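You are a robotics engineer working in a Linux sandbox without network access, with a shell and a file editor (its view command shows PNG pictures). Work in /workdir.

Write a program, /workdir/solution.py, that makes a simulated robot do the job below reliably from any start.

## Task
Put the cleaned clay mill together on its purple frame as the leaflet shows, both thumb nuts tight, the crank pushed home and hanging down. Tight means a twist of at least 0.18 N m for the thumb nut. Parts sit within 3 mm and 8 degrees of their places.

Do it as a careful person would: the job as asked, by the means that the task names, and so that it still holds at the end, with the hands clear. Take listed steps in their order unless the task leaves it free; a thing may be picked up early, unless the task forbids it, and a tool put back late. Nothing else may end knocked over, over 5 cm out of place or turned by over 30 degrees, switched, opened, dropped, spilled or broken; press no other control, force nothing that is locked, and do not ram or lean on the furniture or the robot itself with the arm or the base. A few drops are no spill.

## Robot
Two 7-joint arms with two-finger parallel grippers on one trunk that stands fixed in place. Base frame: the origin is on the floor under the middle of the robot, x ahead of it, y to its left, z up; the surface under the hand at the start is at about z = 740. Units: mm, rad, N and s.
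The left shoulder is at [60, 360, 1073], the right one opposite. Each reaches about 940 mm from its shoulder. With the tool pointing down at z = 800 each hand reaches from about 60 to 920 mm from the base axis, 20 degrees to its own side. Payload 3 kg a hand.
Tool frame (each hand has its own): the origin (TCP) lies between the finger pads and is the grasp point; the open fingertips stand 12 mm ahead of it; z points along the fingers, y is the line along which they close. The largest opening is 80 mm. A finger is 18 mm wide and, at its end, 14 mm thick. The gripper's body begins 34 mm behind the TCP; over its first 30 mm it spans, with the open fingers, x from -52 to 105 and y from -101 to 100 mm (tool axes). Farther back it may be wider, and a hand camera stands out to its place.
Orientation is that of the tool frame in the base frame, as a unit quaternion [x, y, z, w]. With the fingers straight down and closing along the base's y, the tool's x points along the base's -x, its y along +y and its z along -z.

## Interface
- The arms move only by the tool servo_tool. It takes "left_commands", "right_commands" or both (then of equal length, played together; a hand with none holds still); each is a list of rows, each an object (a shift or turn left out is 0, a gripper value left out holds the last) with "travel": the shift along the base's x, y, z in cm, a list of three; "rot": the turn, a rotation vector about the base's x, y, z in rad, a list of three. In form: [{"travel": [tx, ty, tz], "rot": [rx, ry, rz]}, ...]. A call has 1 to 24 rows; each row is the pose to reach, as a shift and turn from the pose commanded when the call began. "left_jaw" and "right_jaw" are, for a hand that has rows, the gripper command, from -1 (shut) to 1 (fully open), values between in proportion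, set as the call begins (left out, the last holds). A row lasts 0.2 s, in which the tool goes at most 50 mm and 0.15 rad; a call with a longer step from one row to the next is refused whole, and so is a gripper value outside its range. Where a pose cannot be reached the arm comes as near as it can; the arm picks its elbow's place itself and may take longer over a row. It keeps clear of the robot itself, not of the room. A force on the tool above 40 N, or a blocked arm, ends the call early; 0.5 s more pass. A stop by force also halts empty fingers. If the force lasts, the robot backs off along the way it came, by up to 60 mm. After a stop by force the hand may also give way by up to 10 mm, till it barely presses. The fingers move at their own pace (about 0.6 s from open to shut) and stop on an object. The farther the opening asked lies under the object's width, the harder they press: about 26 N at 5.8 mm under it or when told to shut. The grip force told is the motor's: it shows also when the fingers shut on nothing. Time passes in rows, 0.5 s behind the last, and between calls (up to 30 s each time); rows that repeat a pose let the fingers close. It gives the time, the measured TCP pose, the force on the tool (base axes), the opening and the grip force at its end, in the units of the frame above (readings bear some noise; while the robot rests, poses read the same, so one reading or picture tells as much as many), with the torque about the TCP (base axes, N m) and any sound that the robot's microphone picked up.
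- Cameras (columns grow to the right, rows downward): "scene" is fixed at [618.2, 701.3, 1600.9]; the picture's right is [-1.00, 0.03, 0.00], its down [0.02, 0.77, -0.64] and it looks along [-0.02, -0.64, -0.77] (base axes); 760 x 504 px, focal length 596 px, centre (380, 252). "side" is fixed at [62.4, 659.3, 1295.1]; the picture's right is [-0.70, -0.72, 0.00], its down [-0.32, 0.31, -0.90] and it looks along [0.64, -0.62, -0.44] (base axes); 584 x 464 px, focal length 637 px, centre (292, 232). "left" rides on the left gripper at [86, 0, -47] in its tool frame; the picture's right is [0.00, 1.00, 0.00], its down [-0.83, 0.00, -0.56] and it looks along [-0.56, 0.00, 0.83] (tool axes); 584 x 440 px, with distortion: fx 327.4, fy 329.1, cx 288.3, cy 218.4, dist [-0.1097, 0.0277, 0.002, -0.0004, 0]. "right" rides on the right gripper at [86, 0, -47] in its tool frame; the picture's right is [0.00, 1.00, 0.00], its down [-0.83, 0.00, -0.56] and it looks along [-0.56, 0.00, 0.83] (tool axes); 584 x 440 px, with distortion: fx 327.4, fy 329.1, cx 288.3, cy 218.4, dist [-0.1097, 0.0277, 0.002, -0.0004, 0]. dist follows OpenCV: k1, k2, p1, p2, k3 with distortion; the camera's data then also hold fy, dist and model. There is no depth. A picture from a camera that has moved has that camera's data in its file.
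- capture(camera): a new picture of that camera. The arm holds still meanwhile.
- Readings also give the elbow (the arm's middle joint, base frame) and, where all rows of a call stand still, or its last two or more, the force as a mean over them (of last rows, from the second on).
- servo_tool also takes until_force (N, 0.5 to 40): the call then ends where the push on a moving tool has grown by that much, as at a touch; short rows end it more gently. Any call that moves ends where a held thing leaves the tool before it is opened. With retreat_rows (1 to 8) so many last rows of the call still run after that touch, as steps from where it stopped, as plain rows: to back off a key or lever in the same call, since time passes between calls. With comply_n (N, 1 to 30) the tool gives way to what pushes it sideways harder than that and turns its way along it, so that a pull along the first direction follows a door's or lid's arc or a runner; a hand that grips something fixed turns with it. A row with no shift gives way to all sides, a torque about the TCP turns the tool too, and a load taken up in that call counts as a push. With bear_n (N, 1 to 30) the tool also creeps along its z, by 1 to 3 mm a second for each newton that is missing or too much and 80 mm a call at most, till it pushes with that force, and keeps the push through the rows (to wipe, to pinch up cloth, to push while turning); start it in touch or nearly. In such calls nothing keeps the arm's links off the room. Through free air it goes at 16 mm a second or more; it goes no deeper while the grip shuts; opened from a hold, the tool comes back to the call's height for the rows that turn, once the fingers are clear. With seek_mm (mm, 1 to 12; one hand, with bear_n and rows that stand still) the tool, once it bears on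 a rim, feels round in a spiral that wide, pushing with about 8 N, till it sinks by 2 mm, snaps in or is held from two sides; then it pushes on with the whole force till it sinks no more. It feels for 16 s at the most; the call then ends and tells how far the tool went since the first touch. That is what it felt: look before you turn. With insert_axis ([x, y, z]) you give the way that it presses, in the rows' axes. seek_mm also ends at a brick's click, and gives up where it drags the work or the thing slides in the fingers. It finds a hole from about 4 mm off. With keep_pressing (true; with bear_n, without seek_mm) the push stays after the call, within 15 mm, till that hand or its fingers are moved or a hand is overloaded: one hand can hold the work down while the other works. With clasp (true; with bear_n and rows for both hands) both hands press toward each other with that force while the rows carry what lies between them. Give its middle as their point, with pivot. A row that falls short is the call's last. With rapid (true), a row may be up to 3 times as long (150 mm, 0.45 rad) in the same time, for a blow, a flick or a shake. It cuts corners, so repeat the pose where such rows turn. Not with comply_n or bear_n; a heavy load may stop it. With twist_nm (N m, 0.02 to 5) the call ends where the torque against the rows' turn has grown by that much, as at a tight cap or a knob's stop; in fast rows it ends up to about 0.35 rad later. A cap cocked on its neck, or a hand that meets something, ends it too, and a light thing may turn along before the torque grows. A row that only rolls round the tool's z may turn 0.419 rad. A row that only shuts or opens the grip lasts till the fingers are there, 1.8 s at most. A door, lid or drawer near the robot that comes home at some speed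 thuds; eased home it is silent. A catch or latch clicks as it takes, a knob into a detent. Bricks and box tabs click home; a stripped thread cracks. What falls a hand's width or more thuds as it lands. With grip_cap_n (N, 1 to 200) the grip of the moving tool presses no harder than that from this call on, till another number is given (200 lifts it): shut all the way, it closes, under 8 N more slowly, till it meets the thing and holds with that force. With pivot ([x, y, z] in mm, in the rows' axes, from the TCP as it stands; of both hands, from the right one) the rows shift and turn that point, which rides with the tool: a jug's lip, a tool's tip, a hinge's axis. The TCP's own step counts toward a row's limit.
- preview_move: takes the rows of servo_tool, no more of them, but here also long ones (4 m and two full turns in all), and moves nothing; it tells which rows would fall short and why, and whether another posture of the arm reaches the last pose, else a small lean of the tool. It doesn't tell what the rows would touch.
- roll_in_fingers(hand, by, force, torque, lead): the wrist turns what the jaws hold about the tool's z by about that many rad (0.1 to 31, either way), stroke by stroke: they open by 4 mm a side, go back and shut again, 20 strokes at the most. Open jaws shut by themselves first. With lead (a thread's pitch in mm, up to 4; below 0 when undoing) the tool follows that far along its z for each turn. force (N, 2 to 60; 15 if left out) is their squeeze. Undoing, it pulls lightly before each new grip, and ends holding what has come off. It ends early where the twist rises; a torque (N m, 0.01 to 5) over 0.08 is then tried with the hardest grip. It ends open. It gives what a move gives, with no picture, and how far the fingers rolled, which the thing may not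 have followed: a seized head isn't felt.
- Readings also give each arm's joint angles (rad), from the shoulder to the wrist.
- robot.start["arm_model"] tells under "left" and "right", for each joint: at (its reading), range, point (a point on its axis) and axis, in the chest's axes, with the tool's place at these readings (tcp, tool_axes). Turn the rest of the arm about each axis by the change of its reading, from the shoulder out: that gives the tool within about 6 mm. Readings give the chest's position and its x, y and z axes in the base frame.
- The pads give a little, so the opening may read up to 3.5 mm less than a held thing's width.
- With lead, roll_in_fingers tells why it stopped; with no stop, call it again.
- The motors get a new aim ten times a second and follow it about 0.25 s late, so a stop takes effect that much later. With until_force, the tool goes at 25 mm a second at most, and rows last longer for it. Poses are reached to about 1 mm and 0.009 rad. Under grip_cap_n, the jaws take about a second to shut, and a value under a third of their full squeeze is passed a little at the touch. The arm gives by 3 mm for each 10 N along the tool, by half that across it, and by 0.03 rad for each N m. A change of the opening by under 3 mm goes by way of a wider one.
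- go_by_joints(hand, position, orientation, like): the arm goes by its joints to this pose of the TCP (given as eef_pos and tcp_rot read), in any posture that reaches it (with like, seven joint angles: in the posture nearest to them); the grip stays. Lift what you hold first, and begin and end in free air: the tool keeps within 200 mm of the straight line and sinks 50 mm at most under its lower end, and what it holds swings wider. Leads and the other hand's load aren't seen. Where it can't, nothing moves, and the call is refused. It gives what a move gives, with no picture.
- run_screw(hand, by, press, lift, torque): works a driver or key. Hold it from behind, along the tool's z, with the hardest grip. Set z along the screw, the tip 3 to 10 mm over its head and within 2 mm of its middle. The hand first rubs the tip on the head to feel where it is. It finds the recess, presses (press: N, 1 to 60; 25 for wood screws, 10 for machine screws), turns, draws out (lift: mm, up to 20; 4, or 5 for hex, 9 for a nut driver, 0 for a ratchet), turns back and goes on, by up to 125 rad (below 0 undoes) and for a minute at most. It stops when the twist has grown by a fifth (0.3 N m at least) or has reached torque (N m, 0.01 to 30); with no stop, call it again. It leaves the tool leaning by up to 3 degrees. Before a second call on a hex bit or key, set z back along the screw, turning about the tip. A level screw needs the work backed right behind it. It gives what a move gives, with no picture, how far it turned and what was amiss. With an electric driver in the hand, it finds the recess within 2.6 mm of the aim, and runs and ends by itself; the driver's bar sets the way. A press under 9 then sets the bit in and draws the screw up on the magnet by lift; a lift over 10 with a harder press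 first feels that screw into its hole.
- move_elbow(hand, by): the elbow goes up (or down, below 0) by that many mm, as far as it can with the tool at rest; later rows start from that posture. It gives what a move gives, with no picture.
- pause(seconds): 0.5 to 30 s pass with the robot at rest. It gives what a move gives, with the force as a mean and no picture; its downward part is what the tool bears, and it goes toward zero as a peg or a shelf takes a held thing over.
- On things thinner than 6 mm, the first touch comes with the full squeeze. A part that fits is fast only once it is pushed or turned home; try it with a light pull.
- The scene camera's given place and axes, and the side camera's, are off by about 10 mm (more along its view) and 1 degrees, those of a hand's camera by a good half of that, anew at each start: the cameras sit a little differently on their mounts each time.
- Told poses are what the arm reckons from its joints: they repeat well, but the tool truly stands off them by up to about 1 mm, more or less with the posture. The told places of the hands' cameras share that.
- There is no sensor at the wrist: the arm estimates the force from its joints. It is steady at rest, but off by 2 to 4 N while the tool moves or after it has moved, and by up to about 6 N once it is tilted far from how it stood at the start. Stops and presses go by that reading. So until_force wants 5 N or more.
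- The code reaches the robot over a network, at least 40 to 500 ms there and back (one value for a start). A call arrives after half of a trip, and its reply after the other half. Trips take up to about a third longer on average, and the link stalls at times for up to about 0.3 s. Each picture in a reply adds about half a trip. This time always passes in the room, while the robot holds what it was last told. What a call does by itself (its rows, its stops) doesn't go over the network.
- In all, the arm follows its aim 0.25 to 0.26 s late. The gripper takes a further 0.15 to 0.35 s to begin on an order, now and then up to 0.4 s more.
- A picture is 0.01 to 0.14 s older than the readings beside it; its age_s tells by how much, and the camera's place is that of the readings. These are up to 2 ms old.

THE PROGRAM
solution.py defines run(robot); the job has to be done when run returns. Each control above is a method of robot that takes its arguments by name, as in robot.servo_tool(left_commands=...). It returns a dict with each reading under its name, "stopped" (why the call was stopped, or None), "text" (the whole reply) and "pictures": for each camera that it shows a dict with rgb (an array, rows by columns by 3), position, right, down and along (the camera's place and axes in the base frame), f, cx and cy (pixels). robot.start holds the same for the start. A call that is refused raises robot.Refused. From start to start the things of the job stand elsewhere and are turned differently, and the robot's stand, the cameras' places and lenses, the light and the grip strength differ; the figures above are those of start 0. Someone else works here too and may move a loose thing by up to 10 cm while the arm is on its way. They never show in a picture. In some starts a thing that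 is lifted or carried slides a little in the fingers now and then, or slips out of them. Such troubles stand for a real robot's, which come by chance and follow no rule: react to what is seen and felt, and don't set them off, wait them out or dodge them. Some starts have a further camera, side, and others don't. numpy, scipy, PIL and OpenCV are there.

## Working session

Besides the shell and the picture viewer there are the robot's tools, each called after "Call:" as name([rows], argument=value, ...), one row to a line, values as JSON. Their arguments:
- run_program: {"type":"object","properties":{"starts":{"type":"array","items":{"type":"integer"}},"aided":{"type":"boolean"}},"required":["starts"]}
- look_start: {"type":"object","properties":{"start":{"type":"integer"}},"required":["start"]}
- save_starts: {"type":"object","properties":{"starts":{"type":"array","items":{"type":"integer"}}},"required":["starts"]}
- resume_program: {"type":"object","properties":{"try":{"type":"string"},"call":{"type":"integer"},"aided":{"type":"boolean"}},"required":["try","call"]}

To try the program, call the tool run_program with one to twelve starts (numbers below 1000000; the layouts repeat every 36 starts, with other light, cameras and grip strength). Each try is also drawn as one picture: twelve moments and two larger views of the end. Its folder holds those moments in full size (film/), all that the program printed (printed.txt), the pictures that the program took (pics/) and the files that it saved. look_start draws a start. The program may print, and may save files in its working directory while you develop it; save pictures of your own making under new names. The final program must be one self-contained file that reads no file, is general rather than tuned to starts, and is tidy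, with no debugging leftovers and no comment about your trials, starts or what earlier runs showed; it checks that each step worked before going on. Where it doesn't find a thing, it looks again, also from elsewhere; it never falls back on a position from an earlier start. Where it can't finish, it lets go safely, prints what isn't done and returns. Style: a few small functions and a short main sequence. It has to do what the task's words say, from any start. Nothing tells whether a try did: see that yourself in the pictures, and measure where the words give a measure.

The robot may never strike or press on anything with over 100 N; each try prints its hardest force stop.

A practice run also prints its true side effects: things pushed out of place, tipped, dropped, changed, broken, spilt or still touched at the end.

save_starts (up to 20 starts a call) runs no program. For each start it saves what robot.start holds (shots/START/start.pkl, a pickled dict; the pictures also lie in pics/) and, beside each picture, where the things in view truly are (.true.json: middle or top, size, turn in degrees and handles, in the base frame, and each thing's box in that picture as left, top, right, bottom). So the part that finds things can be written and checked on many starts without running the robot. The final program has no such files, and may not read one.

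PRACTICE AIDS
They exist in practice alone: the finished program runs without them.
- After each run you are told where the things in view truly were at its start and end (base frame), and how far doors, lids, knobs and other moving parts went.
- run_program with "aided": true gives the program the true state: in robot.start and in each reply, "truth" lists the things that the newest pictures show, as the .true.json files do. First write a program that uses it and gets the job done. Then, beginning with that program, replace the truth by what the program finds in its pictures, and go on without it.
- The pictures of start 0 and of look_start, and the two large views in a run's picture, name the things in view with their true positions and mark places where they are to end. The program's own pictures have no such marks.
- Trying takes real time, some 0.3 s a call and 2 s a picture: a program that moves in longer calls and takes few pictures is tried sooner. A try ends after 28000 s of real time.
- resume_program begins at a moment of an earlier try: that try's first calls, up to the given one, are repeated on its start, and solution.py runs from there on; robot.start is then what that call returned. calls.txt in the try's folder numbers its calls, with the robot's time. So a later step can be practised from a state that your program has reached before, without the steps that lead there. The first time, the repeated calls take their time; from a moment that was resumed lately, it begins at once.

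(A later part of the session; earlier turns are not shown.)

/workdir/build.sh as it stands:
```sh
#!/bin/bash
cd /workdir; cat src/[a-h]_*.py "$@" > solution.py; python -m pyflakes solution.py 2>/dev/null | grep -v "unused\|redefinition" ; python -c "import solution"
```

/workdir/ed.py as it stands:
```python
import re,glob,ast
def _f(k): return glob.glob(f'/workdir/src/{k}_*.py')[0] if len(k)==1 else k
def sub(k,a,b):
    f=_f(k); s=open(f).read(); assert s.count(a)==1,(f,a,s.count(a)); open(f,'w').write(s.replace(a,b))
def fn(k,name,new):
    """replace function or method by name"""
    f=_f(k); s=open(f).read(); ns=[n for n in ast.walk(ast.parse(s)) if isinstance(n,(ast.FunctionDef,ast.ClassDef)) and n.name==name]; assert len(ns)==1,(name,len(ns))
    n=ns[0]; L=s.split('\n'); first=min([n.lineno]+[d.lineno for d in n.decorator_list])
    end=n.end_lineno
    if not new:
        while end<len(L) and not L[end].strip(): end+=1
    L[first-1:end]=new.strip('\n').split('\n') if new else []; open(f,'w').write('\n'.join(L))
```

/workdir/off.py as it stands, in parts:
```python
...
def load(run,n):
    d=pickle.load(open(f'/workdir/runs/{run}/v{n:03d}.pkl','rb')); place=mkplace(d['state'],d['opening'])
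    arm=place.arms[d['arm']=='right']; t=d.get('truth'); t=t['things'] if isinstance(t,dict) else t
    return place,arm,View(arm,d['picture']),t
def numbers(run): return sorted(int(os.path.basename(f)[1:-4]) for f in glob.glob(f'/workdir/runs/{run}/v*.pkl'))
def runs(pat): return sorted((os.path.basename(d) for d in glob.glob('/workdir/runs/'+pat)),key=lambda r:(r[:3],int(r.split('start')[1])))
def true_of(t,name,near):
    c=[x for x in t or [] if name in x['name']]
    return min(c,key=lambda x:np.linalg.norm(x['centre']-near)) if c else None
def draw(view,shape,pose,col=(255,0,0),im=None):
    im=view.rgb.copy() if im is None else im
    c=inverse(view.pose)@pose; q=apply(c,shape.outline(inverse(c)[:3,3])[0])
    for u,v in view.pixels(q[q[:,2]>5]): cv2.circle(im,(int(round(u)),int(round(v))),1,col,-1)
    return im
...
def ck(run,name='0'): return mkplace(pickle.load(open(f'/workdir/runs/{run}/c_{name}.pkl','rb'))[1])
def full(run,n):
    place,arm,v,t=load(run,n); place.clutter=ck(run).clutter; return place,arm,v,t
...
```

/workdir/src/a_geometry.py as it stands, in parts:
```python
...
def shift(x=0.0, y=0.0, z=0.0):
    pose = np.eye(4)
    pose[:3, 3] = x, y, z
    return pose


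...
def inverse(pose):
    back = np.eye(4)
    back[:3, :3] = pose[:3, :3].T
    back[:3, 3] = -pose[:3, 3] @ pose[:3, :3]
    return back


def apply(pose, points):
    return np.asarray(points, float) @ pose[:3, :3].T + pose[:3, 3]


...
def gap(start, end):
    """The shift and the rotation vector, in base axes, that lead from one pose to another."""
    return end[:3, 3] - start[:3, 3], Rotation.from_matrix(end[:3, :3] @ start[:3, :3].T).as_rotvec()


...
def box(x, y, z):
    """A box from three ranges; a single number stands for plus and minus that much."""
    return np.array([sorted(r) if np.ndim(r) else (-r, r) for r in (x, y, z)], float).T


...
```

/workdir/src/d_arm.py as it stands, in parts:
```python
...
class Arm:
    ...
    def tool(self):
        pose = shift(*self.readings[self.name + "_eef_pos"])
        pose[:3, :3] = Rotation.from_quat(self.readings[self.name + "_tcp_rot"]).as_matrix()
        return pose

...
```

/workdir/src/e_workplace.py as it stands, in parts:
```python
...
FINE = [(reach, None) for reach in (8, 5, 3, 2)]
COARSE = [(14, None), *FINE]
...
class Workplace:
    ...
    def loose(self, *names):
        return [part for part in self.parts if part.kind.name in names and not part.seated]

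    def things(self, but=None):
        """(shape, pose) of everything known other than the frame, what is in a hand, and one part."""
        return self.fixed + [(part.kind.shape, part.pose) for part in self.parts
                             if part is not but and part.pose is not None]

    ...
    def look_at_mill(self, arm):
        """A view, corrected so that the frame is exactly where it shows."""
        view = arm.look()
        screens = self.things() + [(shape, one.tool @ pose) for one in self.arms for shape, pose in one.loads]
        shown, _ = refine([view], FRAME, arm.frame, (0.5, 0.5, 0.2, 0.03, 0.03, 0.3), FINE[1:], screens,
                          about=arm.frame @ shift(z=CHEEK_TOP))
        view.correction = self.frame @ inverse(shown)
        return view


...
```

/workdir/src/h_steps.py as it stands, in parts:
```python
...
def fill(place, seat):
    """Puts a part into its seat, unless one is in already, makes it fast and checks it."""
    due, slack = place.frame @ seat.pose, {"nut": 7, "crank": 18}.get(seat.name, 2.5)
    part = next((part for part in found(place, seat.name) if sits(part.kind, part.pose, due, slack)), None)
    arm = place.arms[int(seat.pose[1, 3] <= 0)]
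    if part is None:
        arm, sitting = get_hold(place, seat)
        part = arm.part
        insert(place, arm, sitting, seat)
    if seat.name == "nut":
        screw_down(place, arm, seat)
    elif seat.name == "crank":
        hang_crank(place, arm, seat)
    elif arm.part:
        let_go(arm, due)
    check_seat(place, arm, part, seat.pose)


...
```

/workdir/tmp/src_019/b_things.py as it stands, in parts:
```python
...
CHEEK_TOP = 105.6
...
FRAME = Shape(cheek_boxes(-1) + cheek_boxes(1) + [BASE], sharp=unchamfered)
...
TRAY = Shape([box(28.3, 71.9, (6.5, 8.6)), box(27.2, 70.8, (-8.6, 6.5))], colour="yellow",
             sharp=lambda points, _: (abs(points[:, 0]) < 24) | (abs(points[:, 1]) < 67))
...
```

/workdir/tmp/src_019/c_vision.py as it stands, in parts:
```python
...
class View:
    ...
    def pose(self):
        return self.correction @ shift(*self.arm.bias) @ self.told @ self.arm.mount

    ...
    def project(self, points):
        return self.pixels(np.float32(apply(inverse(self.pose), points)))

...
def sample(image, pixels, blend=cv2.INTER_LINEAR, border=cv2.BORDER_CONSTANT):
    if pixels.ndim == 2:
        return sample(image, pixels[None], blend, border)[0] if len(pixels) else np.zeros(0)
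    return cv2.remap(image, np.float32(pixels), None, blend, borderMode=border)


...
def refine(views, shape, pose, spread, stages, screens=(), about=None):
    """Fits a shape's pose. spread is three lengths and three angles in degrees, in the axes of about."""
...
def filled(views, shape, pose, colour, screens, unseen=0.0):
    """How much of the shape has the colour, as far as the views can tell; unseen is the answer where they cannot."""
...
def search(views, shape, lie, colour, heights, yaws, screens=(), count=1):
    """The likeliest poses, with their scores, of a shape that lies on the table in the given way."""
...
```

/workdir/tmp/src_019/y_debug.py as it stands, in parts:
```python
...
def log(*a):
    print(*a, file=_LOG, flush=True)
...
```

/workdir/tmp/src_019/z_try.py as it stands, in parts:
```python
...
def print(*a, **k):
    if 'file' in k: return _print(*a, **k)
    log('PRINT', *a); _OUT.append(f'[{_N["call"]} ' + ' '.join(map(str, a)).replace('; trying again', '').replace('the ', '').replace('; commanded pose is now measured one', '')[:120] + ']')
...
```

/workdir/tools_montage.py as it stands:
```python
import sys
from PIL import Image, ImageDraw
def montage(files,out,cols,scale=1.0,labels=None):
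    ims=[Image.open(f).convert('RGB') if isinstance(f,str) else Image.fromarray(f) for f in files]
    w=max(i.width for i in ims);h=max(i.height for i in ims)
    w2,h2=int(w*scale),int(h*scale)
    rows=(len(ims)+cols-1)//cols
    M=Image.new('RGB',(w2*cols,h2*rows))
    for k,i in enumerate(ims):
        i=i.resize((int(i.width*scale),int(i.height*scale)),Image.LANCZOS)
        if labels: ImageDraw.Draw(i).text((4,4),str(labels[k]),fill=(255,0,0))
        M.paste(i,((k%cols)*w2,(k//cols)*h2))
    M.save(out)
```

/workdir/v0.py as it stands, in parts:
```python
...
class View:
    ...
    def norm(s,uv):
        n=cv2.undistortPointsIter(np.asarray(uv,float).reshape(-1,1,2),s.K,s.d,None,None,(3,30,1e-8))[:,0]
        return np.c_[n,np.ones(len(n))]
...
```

View /workdir/tmp/a.png

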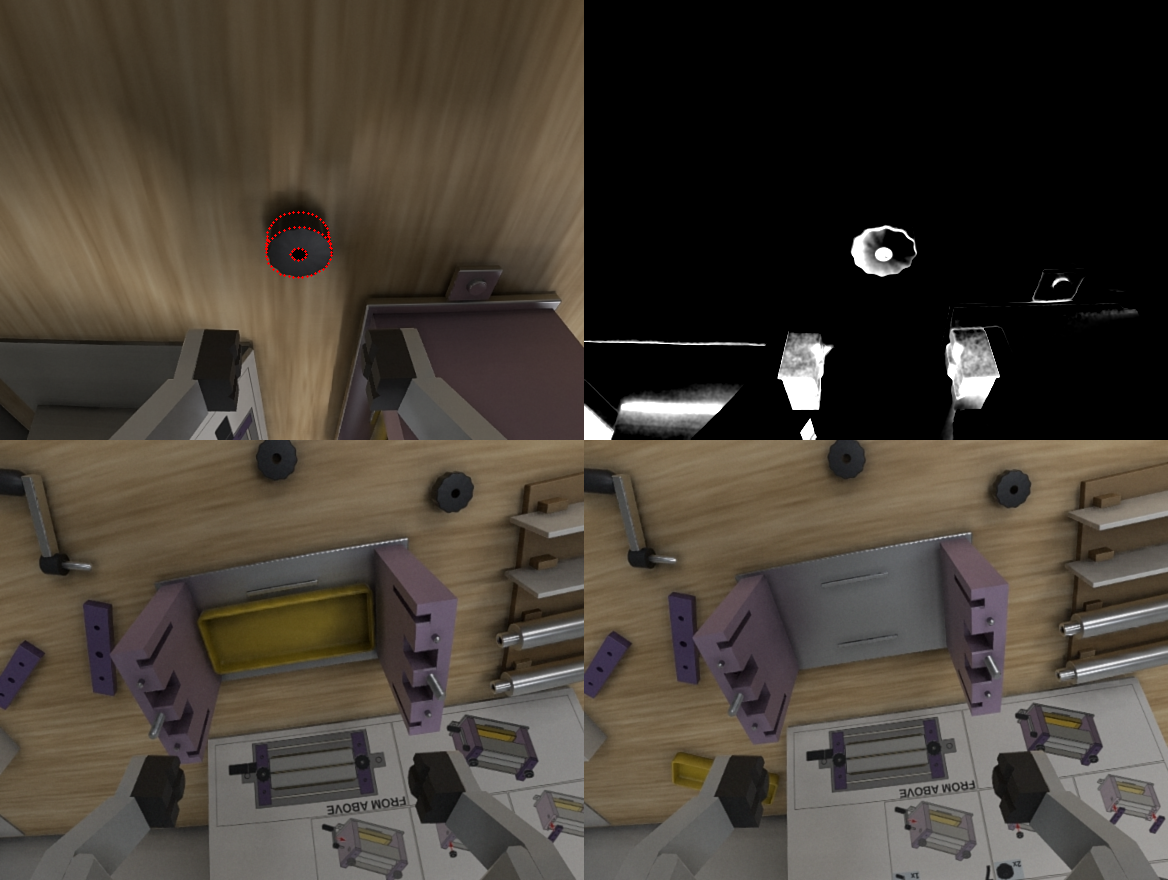

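```bash
cd /workdir && ./build.sh && grep -E "v(55|57|67|69|161|164) FRAME" runs/020_start123/log.txt | cut -c1-140; cat > tmp/x.py <<'EOF'
from off import *
import re
for run in runs('020_*')+runs('018_*'):
    p=ck(run); L=open(f'runs/{run}/log.txt').read().split('\n')
    i=next((i for i,l in enumerate(L) if '-32.5]' in l),None)
    if i is None: continue
    n=max(m for m in numbers(run) if m<int(L[i].split()[0][1:]))
    place,arm,v,t=full(run,n)
    pos=eval(re.search(r'-> (\[.*?\])',L[i])[1]); true=np.round((p.frame[:2,3]-(5,0))/50)*50+(5,0)
    fl=[l for l in L if f'v{n} FRAME' in l][0]; tl=[l for l in L if f'v{n} TRAY' in l][0]
    print(run,arm.name[0],'frames',*[(a.frame[:2,3]-true) for a in p.arms],'tool x %.1f'%(pos[0]-true[0]),fl[14:62],tl[12:48])
place,arm,v,t=full('020_start123',57)
im=draw(v,FRAME,arm.frame); im=draw(v,TRAY,v.tool@arm.held,(0,255,0),im)
cv2.imwrite('tmp/a.png',cv2.resize(np.hstack([im,v.rgb]),None,fx=1.3,fy=1.3)[...,::-1])
EOF
python - < tmp/x.py
```

```text
   v55 FRAME sup 0.71 moved [-0.27  0.74 -0.14] [ 0.01 -0.    0.12] at [703.82  51.78 740.22]
   v57 FRAME sup 0.90 moved [-0.6   0.77 -0.43] [ 0.03 -0.    0.04] at [703.49  51.81 739.93]
   v67 FRAME sup 0.93 moved [-0.49  0.84 -0.37] [ 0.03 -0.    0.02] at [703.6   51.89 739.99]
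   v69 FRAME sup 0.80 moved [ 0.42  0.89 -0.4 ] [ 0.02 -0.    0.04] at [704.51  51.93 739.95]
   v161 FRAME sup 0.88 moved [-0.05  0.05 -0.08] [0.01 0.01 0.03] at [704.04  51.1  740.28]
020_start118 r frames [-0.2  0.6] [-0.   0.6] tool x 0.1 up 0.88 moved [ 0.21  0.07 -0.2 ] [ 0.  0. -0.]  sup 0.93 moved [ 0.31 -0.02 -0.59] [
020_start119 r frames [-0.5  0.4] [0.6 0.1] tool x -0.1 up 0.89 moved [-0.04  0.14 -0.24] [-0.   -0.     sup 0.87 moved [ 0.27  0.73 -0.24] [
020_start121 r frames [-0.6  0.1] [0.9 2. ] tool x 1.9 up 0.44 moved [ 0.15 -0.5  -0.02] [ 0.   0.  -0. sup 0.96 moved [-0.46  0.24 -1.74] [
020_start122 r frames [-0.2 -0.8] [-0.   0.4] tool x 0.1 up 0.91 moved [-0.08 -0.2  -0.19] [ 0.  0. -0.]  sup 0.88 moved [ 0.14  0.26 -1.24] [
020_start123 l frames [-0.9  1. ] [0.2 1.1] tool x 2.1 up 0.90 moved [-0.6   0.77 -0.43] [ 0.03 -0.     sup 0.91 moved [-0.35 -1.77  0.5 ] [
020_start125 r frames [-0.5 -0.3] [-0.7 -0.2] tool x -0.2 up 0.93 moved [-0.6   1.14 -0.31] [-0.01  0.     sup 0.98 moved [ 0.09 -0.3   0.5 ] [
020_start126 r frames [1. 0.] [0.1 1.3] tool x 0.1 up 0.91 moved [-0.74 -0.18 -0.37] [ 0.02  0.   - sup 0.98 moved [-0.53 -1.08 -0.27] [
020_start128 l frames [-0.6 -0.1] [-0.1 -0.4] tool x -0.1 up 0.80 moved [ 0.28 -0.08 -0.39] [-0.01  0.     sup 0.96 moved [-0.22 -0.8  -0.07] [
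020_start129 r frames [-0.1 -0.2] [ 0.3 -0.1] tool x -0.3 up 0.95 moved [-0.29 -0.19 -0.27] [0.   0.   0.0 sup 0.96 moved [ 0.02 -0.32  0.06] [
020_start130 r frames [0.3 1.2] [0.1 0.5] tool x 0.4 up 0.96 moved [ 0.16 -0.54 -0.2 ] [0.01 0.   0.0 sup 0.98 moved [ 0.36 -1.04  0.48] [
020_start132 r frames [0.1 0.5] [0.4 0.5] tool x -0.1 up 0.90 moved [-0.23 -0.03 -0.44] [0.02 0.   0.0 sup 0.99 moved [ 0.39 -0.2  -0.62] [
020_start142 r frames [ 0.2 -0.7] [0.6 0.1] tool x 0.1 up 0.84 moved [-0.29 -0.14 -0.25] [-0.    0.     sup 0.93 moved [ 0.32  0.14 -0.57] [
018_start7 r frames [-0.6 -0.7] [-0.2  0.2] tool x 0.4 up 0.90 moved [ 0.27 -0.07 -0.26] [0.   0.   0.0 sup 0.94 moved [ 0.09 -0.14  0.13] [
018_start16 r frames [-0.7  0.1] [-0.9  1.1] tool x -0.8 up 0.77 moved [ 0.13 -0.22 -0.06] [-0.01  0.   - sup 0.96 moved [ 0.09  0.63 -0.24] [
018_start23 r frames [-0.6  0.3] [0.1 0.4] tool x 0.1 up 0.91 moved [ 0.06  0.1  -0.06] [-0.01  0.     sup 0.95 moved [ 0.21 -0.04 -0.07] [
018_start25 r frames [0.3 0. ] [-0.4  0. ] tool x 0.0 up 0.86 moved [ 0.14 -0.05 -0.3 ] [0.01 0.   0.0 sup 0.89 moved [-0.26 -0.51 -0.34] [
018_start28 r frames [-0.   0.8] [-0.   0.6] tool x -0.3 up 0.77 moved [-0.16 -0.17 -0.37] [0.01 0.   0.0 sup 0.98 moved [-0.4  -0.3  -0.76] [
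018_start33 r frames [-0.3 -0.9] [0.3 0.4] tool x -0.1 up 0.96 moved [-0.16 -0.13 -0.33] [0.01 0.   0.0 sup 0.92 moved [ 0.24  1.08 -0.59] [
018_start35 l frames [-0.2  0.5] [-0.7  0.6] tool x -0.5 up 0.75 moved [ 0.21 -0.28 -0.16] [0.   0.   0.0 sup 0.92 moved [ 0.21  0.65 -0.29] [
```

View /workdir/tmp/a.png

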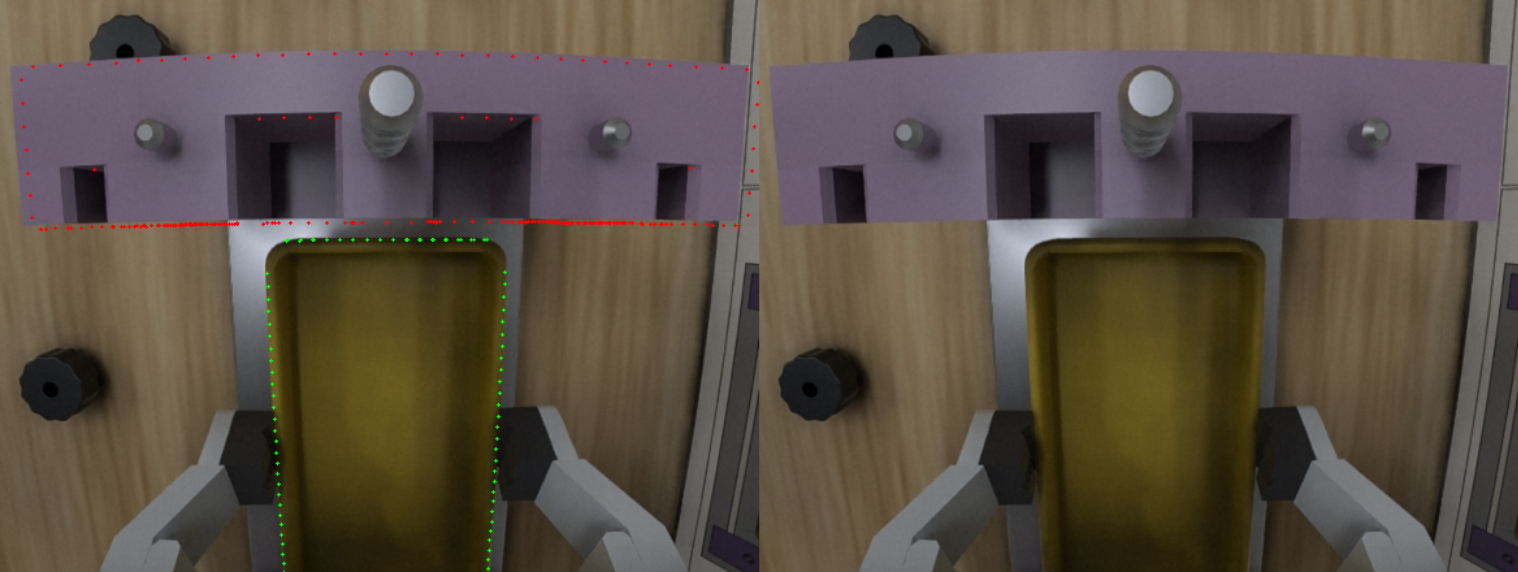

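```bash
cd /workdir && nproc && cat > tmp/x.py <<'EOF'
from off import *
import re
from multiprocessing import Pool
def one(run):
    out=[]
    for n in map(int,re.findall(r'v(\d+) FRAME',open(f'runs/{run}/log.txt').read())):
        place,arm,v,t=load(run,n)
        screens=place.things()+[(s,(v.tool if one is arm else one.aim)@p) for one in place.arms for s,p in one.loads]
        ab=arm.frame@shift(z=CHEEK_TOP); R=[]
        for sp,st in (((0.5,0.5,0.2),(5,3,2)),((0.8,0.8,0.3),(14,8,5,3,2)),((0.8,0.8,0.3),(22,14,8,5,3,2))):
            p,s=refine([v],FRAME,arm.frame,(*sp,0.03,0.03,0.3),[(r,None) for r in st],screens,about=ab)
            R.append(np.r_[(p-arm.frame)[:3,3],np.degrees(gap(arm.frame,p)[1][2]),s])
        out.append((run,n,arm.part.kind.name if arm.part else '-',np.array(R)))
    return out
with Pool(4) as P: res=sum(P.map(one,runs('020_*')+runs('018_*')),[])
np.set_printoptions(precision=2)
print(len(res),np.mean([r[3][:,4] for r in res],0))
for run,n,k,R in res:
    if np.ptp(R[:,:2],axis=0).max()>0.6: print(run[4:],n,k,*R)
EOF
python - < tmp/x.py | cut -c1-170 | head -60
```

```text
2
727 [0.87 0.87 0.87]
start121 56 tray [ 0.13 -0.49 -0.02 -0.36  0.44] [-1.39 -1.09 -0.41 -0.24  0.92] [-1.39 -1.09 -0.41 -0.24  0.92]
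start121 58 tray [-0.24 -0.82 -0.01 -0.15  0.57] [-1.1  -0.97 -0.27 -0.25  0.92] [-1.1  -0.97 -0.27 -0.25  0.92]
start121 60 tray [ 0.15 -0.5  -0.02 -0.4   0.44] [-1.08 -1.11 -0.3  -0.22  0.91] [-1.08 -1.11 -0.3  -0.22  0.91]
start122 149 scraper [-0.03 -0.11 -0.1   0.03  0.77] [-1.02  0.02  0.05  0.35  0.79] [-1.03  0.02  0.05  0.35  0.79]
start123 65 tray [ 0.69  0.91 -0.13  0.08  0.74] [-1.31  0.92 -0.15  0.11  0.79] [-1.31  0.92 -0.15  0.11  0.78]
start123 69 tray [ 0.42  0.89 -0.4   0.04  0.8 ] [-1.68  0.86 -0.2   0.02  0.8 ] [-1.68  0.86 -0.2   0.02  0.8 ]
start123 71 tray [-0.78  0.66 -0.25  0.    0.94] [-1.47  0.66 -0.07 -0.01  0.96] [-1.47  0.66 -0.07 -0.01  0.96]
start123 93 tray [ 0.22  0.66 -0.26  0.08  0.79] [-1.54  0.64 -0.12  0.06  0.8 ] [-1.53  0.64 -0.12  0.06  0.81]
start123 95 tray [ 0.38  0.88 -0.36  0.03  0.84] [-1.    0.89 -0.51  0.05  0.88] [-1.    0.89 -0.51  0.05  0.88]
start123 105 tray [-0.32  0.9  -0.32  0.07  0.92] [-1.03  0.88 -0.12  0.06  0.91] [-1.03  0.88 -0.11  0.06  0.91]
start123 107 tray [ 0.5   0.77 -0.27  0.05  0.76] [-1.68  0.76 -0.24  0.05  0.81] [-1.68  0.75 -0.24  0.05  0.81]
start123 117 tray [ 0.44  0.92 -0.    0.07  0.73] [-1.3   1.   -0.34  0.09  0.79] [-1.31  1.   -0.34  0.09  0.79]
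start123 121 tray [ 0.02  0.94 -0.3   0.    0.93] [-1.23  0.93 -0.38 -0.    0.94] [-1.52  0.93 -0.16 -0.02  0.95]
start123 129 tray [ 0.69  0.79 -0.06  0.11  0.7 ] [-1.58  0.83 -0.12  0.09  0.79] [-1.58  0.83 -0.12  0.09  0.78]
start123 131 tray [-0.38  0.73 -0.2   0.08  0.78] [-1.24  0.69  0.06  0.04  0.79] [-1.24  0.69  0.06  0.04  0.79]
start123 133 tray [ 0.49  0.91 -0.33  0.04  0.85] [-1.31  0.88 -0.19  0.02  0.9 ] [-1.31  0.88 -0.18  0.02  0.9 ]
start123 141 tray [ 0.01  0.59 -0.19  0.12  0.7 ] [ 1.22  0.63 -0.26  0.1   0.72] [ 1.21  0.64 -0.27  0.1   0.72]
start123 143 tray [ 0.19  0.71 -0.38  0.04  0.92] [-1.75  0.7  -0.28  0.03  0.95] [-1.75  0.7  -0.28  0.03  0.95]
start126 47 tray [ 0.09 -0.25 -0.01  0.21  0.45] [-0.75 -0.55 -0.67 -0.07  0.95] [-0.75 -0.55 -0.67 -0.07  0.95]
start25 137 scraper [ 0.26 -0.03 -0.02 -0.38  0.85] [-0.48 -0.1  -0.15  0.02  0.84] [-0.49 -0.11 -0.15  0.02  0.85]
start25 143 scraper [ 0.35  0.02 -0.07 -0.38  0.86] [-0.34 -0.1  -0.22 -0.01  0.85] [-0.34 -0.1  -0.22 -0.01  0.85]
```

```bash
cd /workdir && python - <<'EOF'
s=open('tmp/x.py').read()
s=s.replace("(((0.5,0.5,0.2),(5,3,2)),((0.8,0.8,0.3),(14,8,5,3,2)),((0.8,0.8,0.3),(22,14,8,5,3,2)))","(((0.7,0.7,0.3),(14,8,5,3,2)),((0.7,0.7,0.3),(-18,8,5,3,2)))").replace("[(r,None) for r in st]","[(abs(r),'purple' if r<0 else None) for r in st]").replace(">0.6",">0.35").replace("Pool(4)","Pool(2)")
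open('tmp/x.py','w').write(s)
EOF
python - < tmp/x.py | cut -c1-170 | head -40
```

```text
727 [0.87 0.86]
start118 129 scraper [-0.01 -0.    0.06 -0.27  0.85] [ 0.56 -0.07  0.17  0.04  0.93]
start121 54 tray [-0.88 -0.77 -0.17 -0.21  0.9 ] [-0.38  0.55 -0.13  0.08  0.23]
start121 56 tray [-1.38 -1.09 -0.42 -0.24  0.92] [-0.81  0.25 -0.01  0.07  0.19]
start121 58 tray [-1.09 -0.97 -0.28 -0.24  0.92] [-0.51  0.24 -0.01  0.22  0.2 ]
start121 60 tray [-1.07 -1.11 -0.31 -0.22  0.91] [-0.64  0.28 -0.01  0.08  0.2 ]
start123 79 tray [ 0.77  0.77 -0.24  0.09  0.72] [-0.39  0.77 -0.31  0.1   0.69]
start123 89 tray [ 0.76  0.9  -0.14  0.1   0.77] [-1.39  0.91 -0.12  0.12  0.81]
start123 95 tray [-0.98  0.89 -0.52  0.06  0.87] [-0.54  0.9  -0.54  0.06  0.87]
start123 103 tray [ 0.73  0.96 -0.11  0.11  0.75] [-1.25  1.01 -0.35  0.12  0.76]
start123 119 tray [-0.44  0.87 -0.25  0.01  0.94] [-0.81  0.87 -0.27  0.01  0.94]
start123 141 tray [ 1.18  0.63 -0.24  0.09  0.72] [ 0.04  0.63 -0.29  0.12  0.71]
start126 47 tray [-0.74 -0.55 -0.67 -0.07  0.95] [ 0.25 -0.05  0.    0.07  0.5 ]
start126 51 tray [-0.76 -0.17 -0.55 -0.05  0.92] [ 0.1   0.26 -0.01  0.04  0.47]
start129 174 cover [-0.61  0.25 -0.12 -0.04  0.93] [-0.  0.  0.  0.  0.]
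start129 176 cover [-0.36  0.1  -0.11  0.06  0.98] [-0.  0.  0.  0.  0.]
start130 145 scraper [ 0.08  0.05 -0.35 -0.24  0.8 ] [-0.59  0.08 -0.24  0.01  0.86]
start142 251 nut [ 0.32 -0.09 -0.05 -0.03  0.79] [-0.19 -0.39 -0.04 -0.38  0.84]
start25 137 scraper [ 0.26 -0.03 -0.02 -0.39  0.85] [-0.49 -0.11 -0.15  0.02  0.85]
start35 221 nut [ 0.56  0.41  0.2  -0.18  0.85] [-0. -0.  0.  0.  0.]
start35 223 nut [ 0.21  0.44  0.06 -0.37  0.83] [-0. -0.  0.  0.  0.]
start35 265 nut [ 0.64 -0.58  0.11 -0.31  0.79] [ 0. -0.  0.  0.  0.]
```

```bash
cd /workdir && cat > tmp/y.py <<'EOF'
from off import *
np.set_printoptions(precision=2)
ims=[]
for run,n in (('020_start123',71),('020_start121',58),('020_start126',47)):
    place,arm,v,t=load(run,n)
    p,s=refine([v],FRAME,arm.frame,(1,1,.5,0.03,0.03,0.3),COARSE+FINE[2:],(),about=arm.frame@shift(z=CHEEK_TOP))
    xs,ys=np.meshgrid(np.arange(-56,56,.1),np.arange(72,102,.1)); sg=np.sign(apply(inverse(p),v.pose[:3,3])[1])
    im=sample(v.rgb,v.project(apply(p,np.dstack([xs,sg*ys,np.full(xs.shape,CHEEK_TOP)]))))
    g=np.abs(np.diff(cv2.GaussianBlur(im[60:110].astype(np.float32).mean((0,2))[None],(0,0),1.2)[0]))
    print(s,[round(float(xs[0,i]+.05),1) for i in range(1,len(g)-1) if g[i]>g[i-1] and g[i]>=g[i+1] and g[i]>1.8])
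    ims.append(im)
cv2.imwrite('tmp/a.png',cv2.resize(np.vstack(ims),None,fx=.7,fy=.7)[...,::-1])
EOF
python - < tmp/y.py
```

```text
0.9643033496167152 [-54.4, -45.5, -43.4, -38.9, -21.6, -20.3, -15.5, -12.9, -6.9, -6.0, 6.0, 6.9, 19.5, 38.3, 42.9, 45.1, 51.5, 51.9, 52.3, 54.8]
0.9325756290951543 [-27.7, -21.3, -19.6, -8.3, -6.4, -5.6, -0.5, -0.1, 5.6, 6.6, 9.0, 20.0, 21.4, 38.8, 41.8]
0.9430329771887627 [-37.7, -21.2, -19.7, -13.3, -11.0, -6.5, -5.6, 5.5, 6.4, 6.9, 13.1, 19.8, 21.3, 38.3]
```

```bash
cd /workdir && cat > tmp/e1.py <<'EOF'
from ed import *
fn('a','cheek_boxes','''
def cheek_boxes(side):
    """One cheek with its two roller pockets and two scraper slots, all a little wider at the top."""
    pieces = [((0, 6.7), 76.75, CHEEK_TOP - 3), ((20.3, 39.6), 76.75, CHEEK_TOP - 3), ((44.1, 51.85), 76.75, CHEEK_TOP - 3),
              ((6.7, 20.3), 76.75, 84), ((39.6, 44.1), 76.75, 60), ((5.6, 21.4), 90.6, CHEEK_TOP),
              ((38.5, 45.2), 84.65, CHEEK_TOP)]
    half = [box(x, (y, 98.8), (6, top)) for x, y, top in pieces]
    half += [box(x, (76.75, 98.8), (CHEEK_TOP - 3, CHEEK_TOP)) for x in ((0, 5.6), (21.4, 38.5), (45.2, 51.85))]
    return [np.sort(one * (mirror, side, 1), axis=0) for one in half for mirror in (-1, 1)]
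''')
fn('a','unchamfered','''
def unchamfered(points, _):
    return (points[:, 2] > 7) & ~((abs(points[:, 2] - CHEEK_TOP + 3) < 2.9) & (abs(points[:, 0]) < 50))
''')
EOF
python - < tmp/e1.py && ./build.sh && python - <<'EOF'
s=open('tmp/x.py').read()
s=s.replace("((0.7,0.7,0.3),(-18,8,5,3,2))","((0.7,0.7,0.3),(22,14,8,5,3,2)),((0.5,0.5,0.2),(5,3,2))").replace(">0.35",">0.45 or (run=='020_start123' and k=='tray')")
open('tmp/x.py','w').write(s)
EOF
python - < tmp/x.py | cut -c1-170 | head -50
```

```text
727 [0.87 0.86]
start118 129 scraper [-0.01 -0.    0.06 -0.27  0.85] [ 0.56 -0.07  0.17  0.04  0.93]
start121 54 tray [-0.88 -0.77 -0.17 -0.21  0.9 ] [-0.38  0.55 -0.13  0.08  0.23]
start121 56 tray [-1.38 -1.09 -0.42 -0.24  0.92] [-0.81  0.25 -0.01  0.07  0.19]
start121 58 tray [-1.09 -0.97 -0.28 -0.24  0.92] [-0.51  0.24 -0.01  0.22  0.2 ]
start121 60 tray [-1.07 -1.11 -0.31 -0.22  0.91] [-0.64  0.28 -0.01  0.08  0.2 ]
start123 79 tray [ 0.77  0.77 -0.24  0.09  0.72] [-0.39  0.77 -0.31  0.1   0.69]
start123 89 tray [ 0.76  0.9  -0.14  0.1   0.77] [-1.39  0.91 -0.12  0.12  0.81]
start123 95 tray [-0.98  0.89 -0.52  0.06  0.87] [-0.54  0.9  -0.54  0.06  0.87]
start123 103 tray [ 0.73  0.96 -0.11  0.11  0.75] [-1.25  1.01 -0.35  0.12  0.76]
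start123 119 tray [-0.44  0.87 -0.25  0.01  0.94] [-0.81  0.87 -0.27  0.01  0.94]
start123 141 tray [ 1.18  0.63 -0.24  0.09  0.72] [ 0.04  0.63 -0.29  0.12  0.71]
start126 47 tray [-0.74 -0.55 -0.67 -0.07  0.95] [ 0.25 -0.05  0.    0.07  0.5 ]
start126 51 tray [-0.76 -0.17 -0.55 -0.05  0.92] [ 0.1   0.26 -0.01  0.04  0.47]
start129 174 cover [-0.61  0.25 -0.12 -0.04  0.93] [-0.  0.  0.  0.  0.]
start129 176 cover [-0.36  0.1  -0.11  0.06  0.98] [-0.  0.  0.  0.  0.]
start130 145 scraper [ 0.08  0.05 -0.35 -0.24  0.8 ] [-0.59  0.08 -0.24  0.01  0.86]
start142 251 nut [ 0.32 -0.09 -0.05 -0.03  0.79] [-0.19 -0.39 -0.04 -0.38  0.84]
start25 137 scraper [ 0.26 -0.03 -0.02 -0.39  0.85] [-0.49 -0.11 -0.15  0.02  0.85]
start35 221 nut [ 0.56  0.41  0.2  -0.18  0.85] [-0. -0.  0.  0.  0.]
start35 223 nut [ 0.21  0.44  0.06 -0.37  0.83] [-0. -0.  0.  0.  0.]
start35 265 nut [ 0.64 -0.58  0.11 -0.31  0.79] [ 0. -0.  0.  0.  0.]Traceback (most recent call last):
  File "<stdin>", line 2, in <module>
  File "/workdir/ed.py", line 7, in fn
    f=_f(k); s=open(f).read(); ns=[n for n in ast.walk(ast.parse(s)) if isinstance(n,(ast.FunctionDef,ast.ClassDef)) and n.name==name]; assert len(ns)==1,(name,len(ns))
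                                                                                                                                               ^^^^^^^^^^
AssertionError: ('cheek_boxes', 0)
```

```bash
cd /workdir && sed -i "s/fn('a'/fn('b'/" tmp/e1.py && python - < tmp/e1.py && ./build.sh && python - <<'EOF' && python - < tmp/x.py | cut -c1-170 | head -50
s=open('tmp/x.py').read()
s=s.replace("((0.7,0.7,0.3),(-18,8,5,3,2))","((0.7,0.7,0.3),(22,14,8,5,3,2)),((0.5,0.5,0.2),(5,3,2))").replace(">0.35",">0.45 or (run=='020_start123' and k=='tray' and R[0,0]>-.6)")
open('tmp/x.py','w').write(s)
EOF
```

```text
727 [0.84 0.84 0.83]
start118 101 roller [ 0.9   0.09  0.11 -0.09  0.74] [ 0.9   0.08  0.11 -0.09  0.74] [0.29 0.19 0.04 0.29 0.37]
start121 56 tray [-1.42 -1.09 -0.31 -0.25  0.91] [-1.42 -1.09 -0.31 -0.26  0.91] [ 0.14 -0.49 -0.02 -0.36  0.43]
start121 58 tray [-1.14 -0.97 -0.16 -0.26  0.9 ] [-1.14 -0.97 -0.16 -0.26  0.9 ] [ 0.1  -0.87 -0.07 -0.02  0.65]
start121 60 tray [-1.12 -1.11 -0.25 -0.23  0.89] [-1.12 -1.11 -0.25 -0.23  0.89] [-0.14 -0.88  0.01 -0.17  0.5 ]
start122 149 scraper [-0.97  0.04  0.08  0.41  0.66] [-0.99  0.04  0.08  0.4   0.66] [-0.04 -0.1  -0.11  0.03  0.78]
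start123 55 tray [-1.58  0.75 -0.08  0.09  0.74] [-1.58  0.75 -0.08  0.09  0.74] [-0.32  0.74 -0.11  0.11  0.66]
start123 57 tray [-1.62  0.76 -0.24  0.03  0.84] [-1.62  0.76 -0.23  0.03  0.84] [-0.51  0.77 -0.48  0.04  0.82]
start123 65 tray [-1.36  0.92 -0.15  0.11  0.77] [-1.36  0.92 -0.16  0.11  0.77] [ 0.2   0.92 -0.19  0.09  0.65]
start123 67 tray [-1.8   0.84 -0.21  0.01  0.91] [-1.8   0.84 -0.21  0.01  0.91] [-0.58  0.85 -0.3   0.02  0.84]
start123 69 tray [-1.86  0.86 -0.34  0.04  0.78] [-1.86  0.86 -0.34  0.04  0.78] [-0.02  0.88 -0.39  0.04  0.7 ]
start123 71 tray [-1.61  0.66 -0.13 -0.    0.89] [-1.61  0.66 -0.13 -0.    0.89] [-0.49  0.66 -0.25  0.01  0.83]
start123 79 tray [-1.54  0.75 -0.13  0.11  0.73] [-1.55  0.75 -0.14  0.11  0.73] [0.39 0.7  0.01 0.09 0.61]
start123 81 tray [-0.47  0.72 -0.34  0.06  0.69] [-1.74  0.68 -0.15  0.03  0.76] [-0.03  0.72 -0.32  0.04  0.7 ]
start123 89 tray [-1.5   0.89 -0.05  0.14  0.78] [-1.54  0.91 -0.13  0.15  0.77] [-0.26  0.87 -0.15  0.12  0.66]
start123 91 tray [-1.73  0.79 -0.29  0.04  0.79] [-1.73  0.79 -0.29  0.04  0.79] [-0.41  0.81 -0.33  0.03  0.73]
start123 93 tray [-1.62  0.64 -0.16  0.07  0.76] [-1.62  0.64 -0.16  0.07  0.76] [ 0.11  0.67 -0.26  0.09  0.7 ]
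start123 95 tray [-1.87  0.87 -0.28  0.03  0.83] [-1.87  0.87 -0.28  0.03  0.83] [-0.69  0.88 -0.41  0.04  0.78]
start123 103 tray [-1.79  0.96 -0.1   0.11  0.76] [-1.79  0.96 -0.09  0.11  0.76] [-0.37  0.95 -0.15  0.11  0.67]
start123 105 tray [-1.45  0.88 -0.16  0.06  0.88] [-1.46  0.88 -0.16  0.06  0.88] [-0.28  0.9  -0.33  0.08  0.83]
start123 107 tray [-1.74  0.75 -0.22  0.05  0.77] [-1.74  0.75 -0.22  0.05  0.77] [ 0.12  0.77 -0.26  0.05  0.67]
start123 109 tray [-1.81  0.78 -0.37  0.02  0.86] [-1.82  0.78 -0.37  0.02  0.87] [-0.65  0.79 -0.49  0.03  0.84]
start123 117 tray [-1.64  0.96 -0.07  0.09  0.77] [-1.64  0.96 -0.08  0.09  0.77] [ 0.01  0.91 -0.03  0.08  0.63]
start123 119 tray [-0.91  0.87 -0.18  0.01  0.85] [-1.86  0.86 -0.04  0.01  0.9 ] [-0.56  0.87 -0.14  0.01  0.85]
start123 121 tray [-1.73  0.93 -0.19 -0.01  0.88] [-1.73  0.93 -0.19 -0.01  0.88] [-0.01  0.94 -0.33 -0.    0.83]
start123 129 tray [-1.6   0.83 -0.11  0.1   0.76] [-1.6   0.83 -0.11  0.1   0.76] [-0.38  0.8  -0.16  0.12  0.65]
start123 131 tray [-1.54  0.72 -0.13  0.06  0.75] [-1.54  0.72 -0.13  0.06  0.75] [-0.35  0.73 -0.22  0.07  0.71]
start123 133 tray [-1.43  0.89 -0.25  0.04  0.84] [-1.43  0.89 -0.25  0.04  0.84] [-0.25  0.9  -0.33  0.04  0.77]
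start123 141 tray [-1.69  0.59 -0.14  0.12  0.76] [-1.69  0.59 -0.13  0.12  0.76] [-0.08  0.6  -0.18  0.12  0.65]
start123 143 tray [-1.88  0.7  -0.35  0.03  0.9 ] [-1.88  0.7  -0.35  0.03  0.9 ] [-0.04  0.71 -0.38  0.04  0.82]
start123 152 tray [-1.71  0.94 -0.27  0.1   0.74] [-1.71  0.94 -0.27  0.1   0.74] [ 0.06  0.88 -0.08  0.1   0.62]
start123 154 tray [-2.02  0.71 -0.29  0.02  0.91] [-2.02  0.71 -0.29  0.02  0.91] [-0.28  0.72 -0.43  0.02  0.82]
start126 47 tray [-0.82 -0.55 -0.75 -0.07  0.92] [-0.82 -0.55 -0.75 -0.07  0.92] [-0.01 -0.11  0.14  0.04  0.45]
```

```bash
cd /workdir && cat > tmp/e1.py <<'EOF'
from ed import *
sub('e','''        shown, _ = refine([view], FRAME, arm.frame, (0.5, 0.5, 0.2, 0.03, 0.03, 0.3), FINE[1:], screens,
                          about=arm.frame @ shift(z=CHEEK_TOP))
        view.correction = self.frame @ inverse(shown)''','''        fits = [refine([view], FRAME, arm.frame, (0.7, 0.7, 0.3, 0.03, 0.03, 0.3), stages, screens,
                       about=arm.frame @ shift(z=CHEEK_TOP)) for stages in (FINE[1:], [(22, None), *COARSE])]
        view.correction = self.frame @ inverse(max(fits, key=lambda one: one[1])[0])''')
sub('h','{"nut": 7, "crank": 18}','{"tray": 0, "nut": 7, "crank": 18}')
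EOF
python - < tmp/e1.py && ./build.sh && cat > tmp/conf.py <<'EOF'
from off import *
import re
from multiprocessing import Pool
def one(run):
    out=[]; L=open(f'runs/{run}/log.txt').read()
    for n in numbers(run):
        m=re.findall(rf'v{n} ([A-Z]+) sup',L)
        if len(m)!=1 or m[0]=='FRAME': continue
        place,arm,v,t=load(run,n); name=m[0].lower()
        ps=[p for p in place.loose(name) if p.pose is not None]
        if not ps or place.holder: continue
        part=min(ps,key=lambda p:np.linalg.norm((p.pose-v.tool)[:3,3])); k=part.kind; sc=place.screens(part)
        p,s=refine([v],k.shape,part.pose,(3, 3, 0.05, 0.01, 0.01, 2),COARSE,sc)
        mid=apply(p,(k.shape.bounds[:,0].min(0)+k.shape.bounds[:,1].max(0))/2); x=true_of(t,name,mid)
        out.append((run,n,name,s,filled([v],k.shape,p,k.colour,sc,1),np.linalg.norm(x['centre']-mid) if x else 999))
    return out
with Pool(2) as P: res=sum(P.map(one,runs('020_*')+runs('018_*')+runs('019_*')+runs('017_*')),[])
print(len(res))
for r in sorted(res,key=lambda r:r[5]>5):
    if (r[5]>5 or r[3]<.5 or r[4]<.8) and not (r[0]=='020_start142' and r[1]>320): print(r[0],r[1],r[2],'%.2f %.2f %.0f'%r[3:])
EOF
python - < tmp/conf.py | paste - - -
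```

```text
469	020_start118 252 nut 0.72 0.75 0	020_start118 309 nut 0.65 0.71 1
020_start118 326 nut 0.69 0.65 1	020_start118 378 crank 0.80 0.64 2	020_start119 198 nut 0.72 0.78 1
020_start119 297 nut 0.73 0.77 1	020_start119 354 crank 0.75 0.65 1	020_start121 93 roller 0.57 0.78 1
020_start121 213 nut 0.70 0.76 1	020_start121 236 nut 0.76 0.77 1	020_start121 256 nut 0.63 0.63 1
020_start121 311 nut 0.61 0.70 1	020_start121 363 crank 0.73 0.62 2	020_start122 249 nut 0.76 0.70 1
020_start122 262 nut 0.70 0.75 1	020_start122 326 crank 0.71 0.76 1	020_start122 339 crank 0.55 0.80 1
020_start122 352 crank 0.73 0.76 1	020_start122 366 crank 0.61 0.80 1	020_start122 378 crank 0.72 0.76 1
020_start122 404 crank 0.68 0.76 1	020_start122 430 crank 0.73 0.77 0	020_start122 443 crank 0.57 0.80 1
020_start122 455 crank 0.71 0.77 1	020_start122 469 crank 0.56 0.79 1	020_start122 482 crank 0.72 0.76 1
020_start122 508 crank 0.72 0.76 1	020_start122 521 crank 0.58 0.80 1	020_start122 534 crank 0.68 0.75 1
020_start122 559 crank 0.76 0.75 1	020_start122 586 crank 0.71 0.77 0	020_start122 598 crank 0.58 0.80 1
020_start122 611 crank 0.70 0.75 1	020_start122 638 crank 0.73 0.77 1	020_start122 664 crank 0.75 0.75 1
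020_start122 678 crank 0.59 0.80 1	020_start122 691 crank 0.68 0.76 0	020_start122 717 crank 0.71 0.76 1
020_start122 744 crank 0.71 0.76 0	020_start122 770 crank 0.72 0.76 1	020_start122 797 crank 0.73 0.76 0
020_start122 823 crank 0.71 0.76 0	020_start122 849 crank 0.70 0.75 1	020_start122 875 crank 0.70 0.76 0
020_start122 902 crank 0.72 0.77 1	020_start122 915 crank 0.58 0.80 1	020_start122 928 crank 0.71 0.75 1
020_start125 215 nut 0.74 0.72 0	020_start125 277 nut 0.72 0.65 1	020_start125 352 crank 0.87 0.70 4
020_start126 82 roller 0.61 0.79 1	020_start126 205 nut 0.70 0.75 1	020_start126 251 nut 0.68 0.70 1
020_start126 315 crank 0.80 0.64 2	020_start128 88 roller 0.68 0.79 2	020_start128 209 nut 0.79 0.79 1
020_start128 254 nut 0.69 0.71 1	020_start128 301 crank 0.80 0.61 0	020_start128 318 crank 0.79 0.62 1
020_start129 210 nut 0.77 0.74 0	020_start129 276 nut 0.70 0.72 0	020_start129 324 crank 0.82 0.65 1
020_start130 197 nut 0.75 0.79 1	020_start130 253 nut 0.72 0.66 0	020_start130 297 crank 0.80 0.64 1
020_start132 88 roller 0.80 0.78 1	020_start132 206 nut 0.73 0.76 0	020_start132 243 nut 0.72 0.69 1
020_start132 302 crank 0.76 0.77 0	020_start132 313 crank 0.74 0.73 0	020_start132 332 crank 0.64 0.78 1
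020_start132 344 crank 0.76 0.79 0	020_start132 366 crank 0.76 0.78 1	020_start132 378 crank 0.76 0.75 1
020_start132 389 crank 0.73 0.74 0	020_start132 400 crank 0.75 0.74 1	020_start132 412 crank 0.73 0.73 0
020_start132 423 crank 0.69 0.72 0	020_start132 434 crank 0.73 0.73 0	020_start132 445 crank 0.76 0.74 0
020_start132 465 crank 0.77 0.76 0	020_start132 476 crank 0.76 0.74 0	020_start132 487 crank 0.75 0.75 1
020_start132 498 crank 0.73 0.73 1	020_start132 510 crank 0.74 0.74 0	020_start132 521 crank 0.74 0.74 1
020_start132 532 crank 0.75 0.73 1	020_start132 543 crank 0.75 0.75 1	020_start132 555 crank 0.75 0.74 0
020_start132 566 crank 0.74 0.74 0	020_start132 588 crank 0.74 0.75 0	020_start132 599 crank 0.73 0.75 1
020_start132 610 crank 0.74 0.75 0	020_start132 621 crank 0.75 0.74 0	020_start132 634 crank 0.73 0.75 0
020_start132 645 crank 0.73 0.74 0	020_start132 668 crank 0.76 0.76 1	020_start132 679 crank 0.74 0.74 0
020_start132 690 crank 0.73 0.74 1	020_start132 701 crank 0.71 0.74 0	020_start132 714 crank 0.75 0.74 1
020_start132 737 crank 0.75 0.73 1	020_start132 748 crank 0.76 0.75 0	020_start132 759 crank 0.74 0.74 0
020_start132 770 crank 0.72 0.73 0	020_start142 68 roller 0.81 0.79 1	020_start142 88 roller 0.67 0.76 1
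020_start142 243 nut 0.67 0.73 1	020_start142 306 nut 0.67 0.55 1	020_start142 317 nut 0.67 0.56 1
018_start16 207 nut 0.69 0.76 2	018_start16 264 nut 0.74 0.77 1	018_start16 327 crank 0.79 0.66 3
018_start23 66 roller 0.77 0.75 1	018_start23 89 roller 0.80 0.79 1	018_start23 214 nut 0.71 0.74 1
018_start23 265 nut 0.71 0.73 1	018_start23 349 crank 0.75 0.63 1	018_start33 53 nut 0.77 0.74 0
018_start33 65 roller 0.61 0.79 2	018_start33 84 roller 0.67 0.77 2	018_start33 221 nut 0.74 0.75 2
018_start33 266 nut 0.70 0.76 1	018_start33 322 crank 0.85 0.66 2	018_start35 213 nut 0.73 0.80 1
018_start35 256 nut 0.69 0.74 1	018_start35 313 crank 0.82 0.67 2	019_start2 279 nut 0.74 0.69 0
019_start2 299 nut 0.72 0.71 0	019_start2 343 nut 0.71 0.74 0	019_start2 400 crank 0.81 0.65 0
019_start2 421 crank 0.82 0.64 0	019_start2 439 crank 0.82 0.65 0	019_start5 173 roller 0.48 0.81 1
019_start5 376 nut 0.55 0.67 1	019_start5 396 nut 0.56 0.69 1	019_start5 451 nut 0.54 0.70 0
019_start5 484 crank 0.74 0.62 0	019_start5 503 crank 0.72 0.63 1	019_start8 98 roller 0.42 0.83 2
019_start8 396 nut 0.72 0.70 1	019_start8 453 nut 0.57 0.79 2	019_start8 478 nut 0.57 0.79 2
019_start8 604 nut 0.57 0.79 2	019_start8 628 nut 0.56 0.79 3	019_start8 654 nut 0.59 0.79 2
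019_start8 691 crank 0.73 0.63 1	019_start8 710 crank 0.75 0.70 1	019_start42 102 roller 0.76 0.78 1
019_start42 546 nut 0.70 0.73 0	019_start42 603 crank 0.81 0.63 1	019_start42 622 crank 0.76 0.64 0
019_start43 245 nut 0.79 0.80 0	019_start43 332 nut 0.77 0.76 0	019_start43 387 crank 0.82 0.65 0
019_start43 409 crank 0.79 0.65 1	019_start67 103 roller 0.69 0.78 1	019_start67 151 roller 0.78 0.77 1
019_start67 367 nut 0.68 0.72 0	019_start67 463 nut 0.58 0.76 2	019_start67 487 nut 0.59 0.75 2
019_start67 513 nut 0.61 0.74 2	019_start67 538 nut 0.59 0.76 2	019_start67 565 nut 0.61 0.76 2
019_start67 590 nut 0.61 0.76 3	019_start67 642 nut 0.60 0.74 2	019_start67 656 crank 0.81 0.68 0
019_start67 675 crank 0.80 0.69 0	017_start3 36 tray 0.46 0.99 2	017_start3 230 nut 0.78 0.76 1
017_start3 291 nut 0.74 0.73 1	017_start3 362 crank 0.78 0.66 1	017_start6 137 roller 0.67 0.78 1
017_start6 260 nut 0.74 0.76 1	017_start6 325 nut 0.68 0.67 0	017_start6 389 crank 0.80 0.61 1
017_start19 56 nut 0.77 0.78 2	017_start19 105 scraper 0.39 0.69 1	017_start19 136 scraper 0.39 0.81 1
017_start19 228 nut 0.78 0.72 1	017_start19 278 nut 0.70 0.66 0	017_start19 324 crank 0.77 0.63 1
017_start27 80 roller 0.54 0.80 1	017_start27 214 nut 0.66 0.74 1	017_start27 340 nut 0.68 0.72 1
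017_start27 444 crank 0.82 0.65 2	020_start142 168 cover 0.16 0.20 89	018_start25 35 tray 0.00 0.03 77
019_start8 248 roller 0.09 0.26 469	019_start8 351 cover 0.64 1.00 5	019_start8 503 nut 0.55 0.78 999
019_start8 528 nut 0.58 0.79 999	019_start8 542 nut 0.61 0.80 999	019_start8 554 nut 0.56 0.79 999
019_start8 579 nut 0.55 0.79 999	019_start8 592 nut 0.62 0.81 999	019_start8 666 nut 0.67 0.80 999
019_start8 678 nut 0.60 0.79 999	019_start67 35 cover 0.13 0.25 79	019_start67 526 nut 0.74 0.82 999
019_start67 617 nut 0.60 0.73 999		
```

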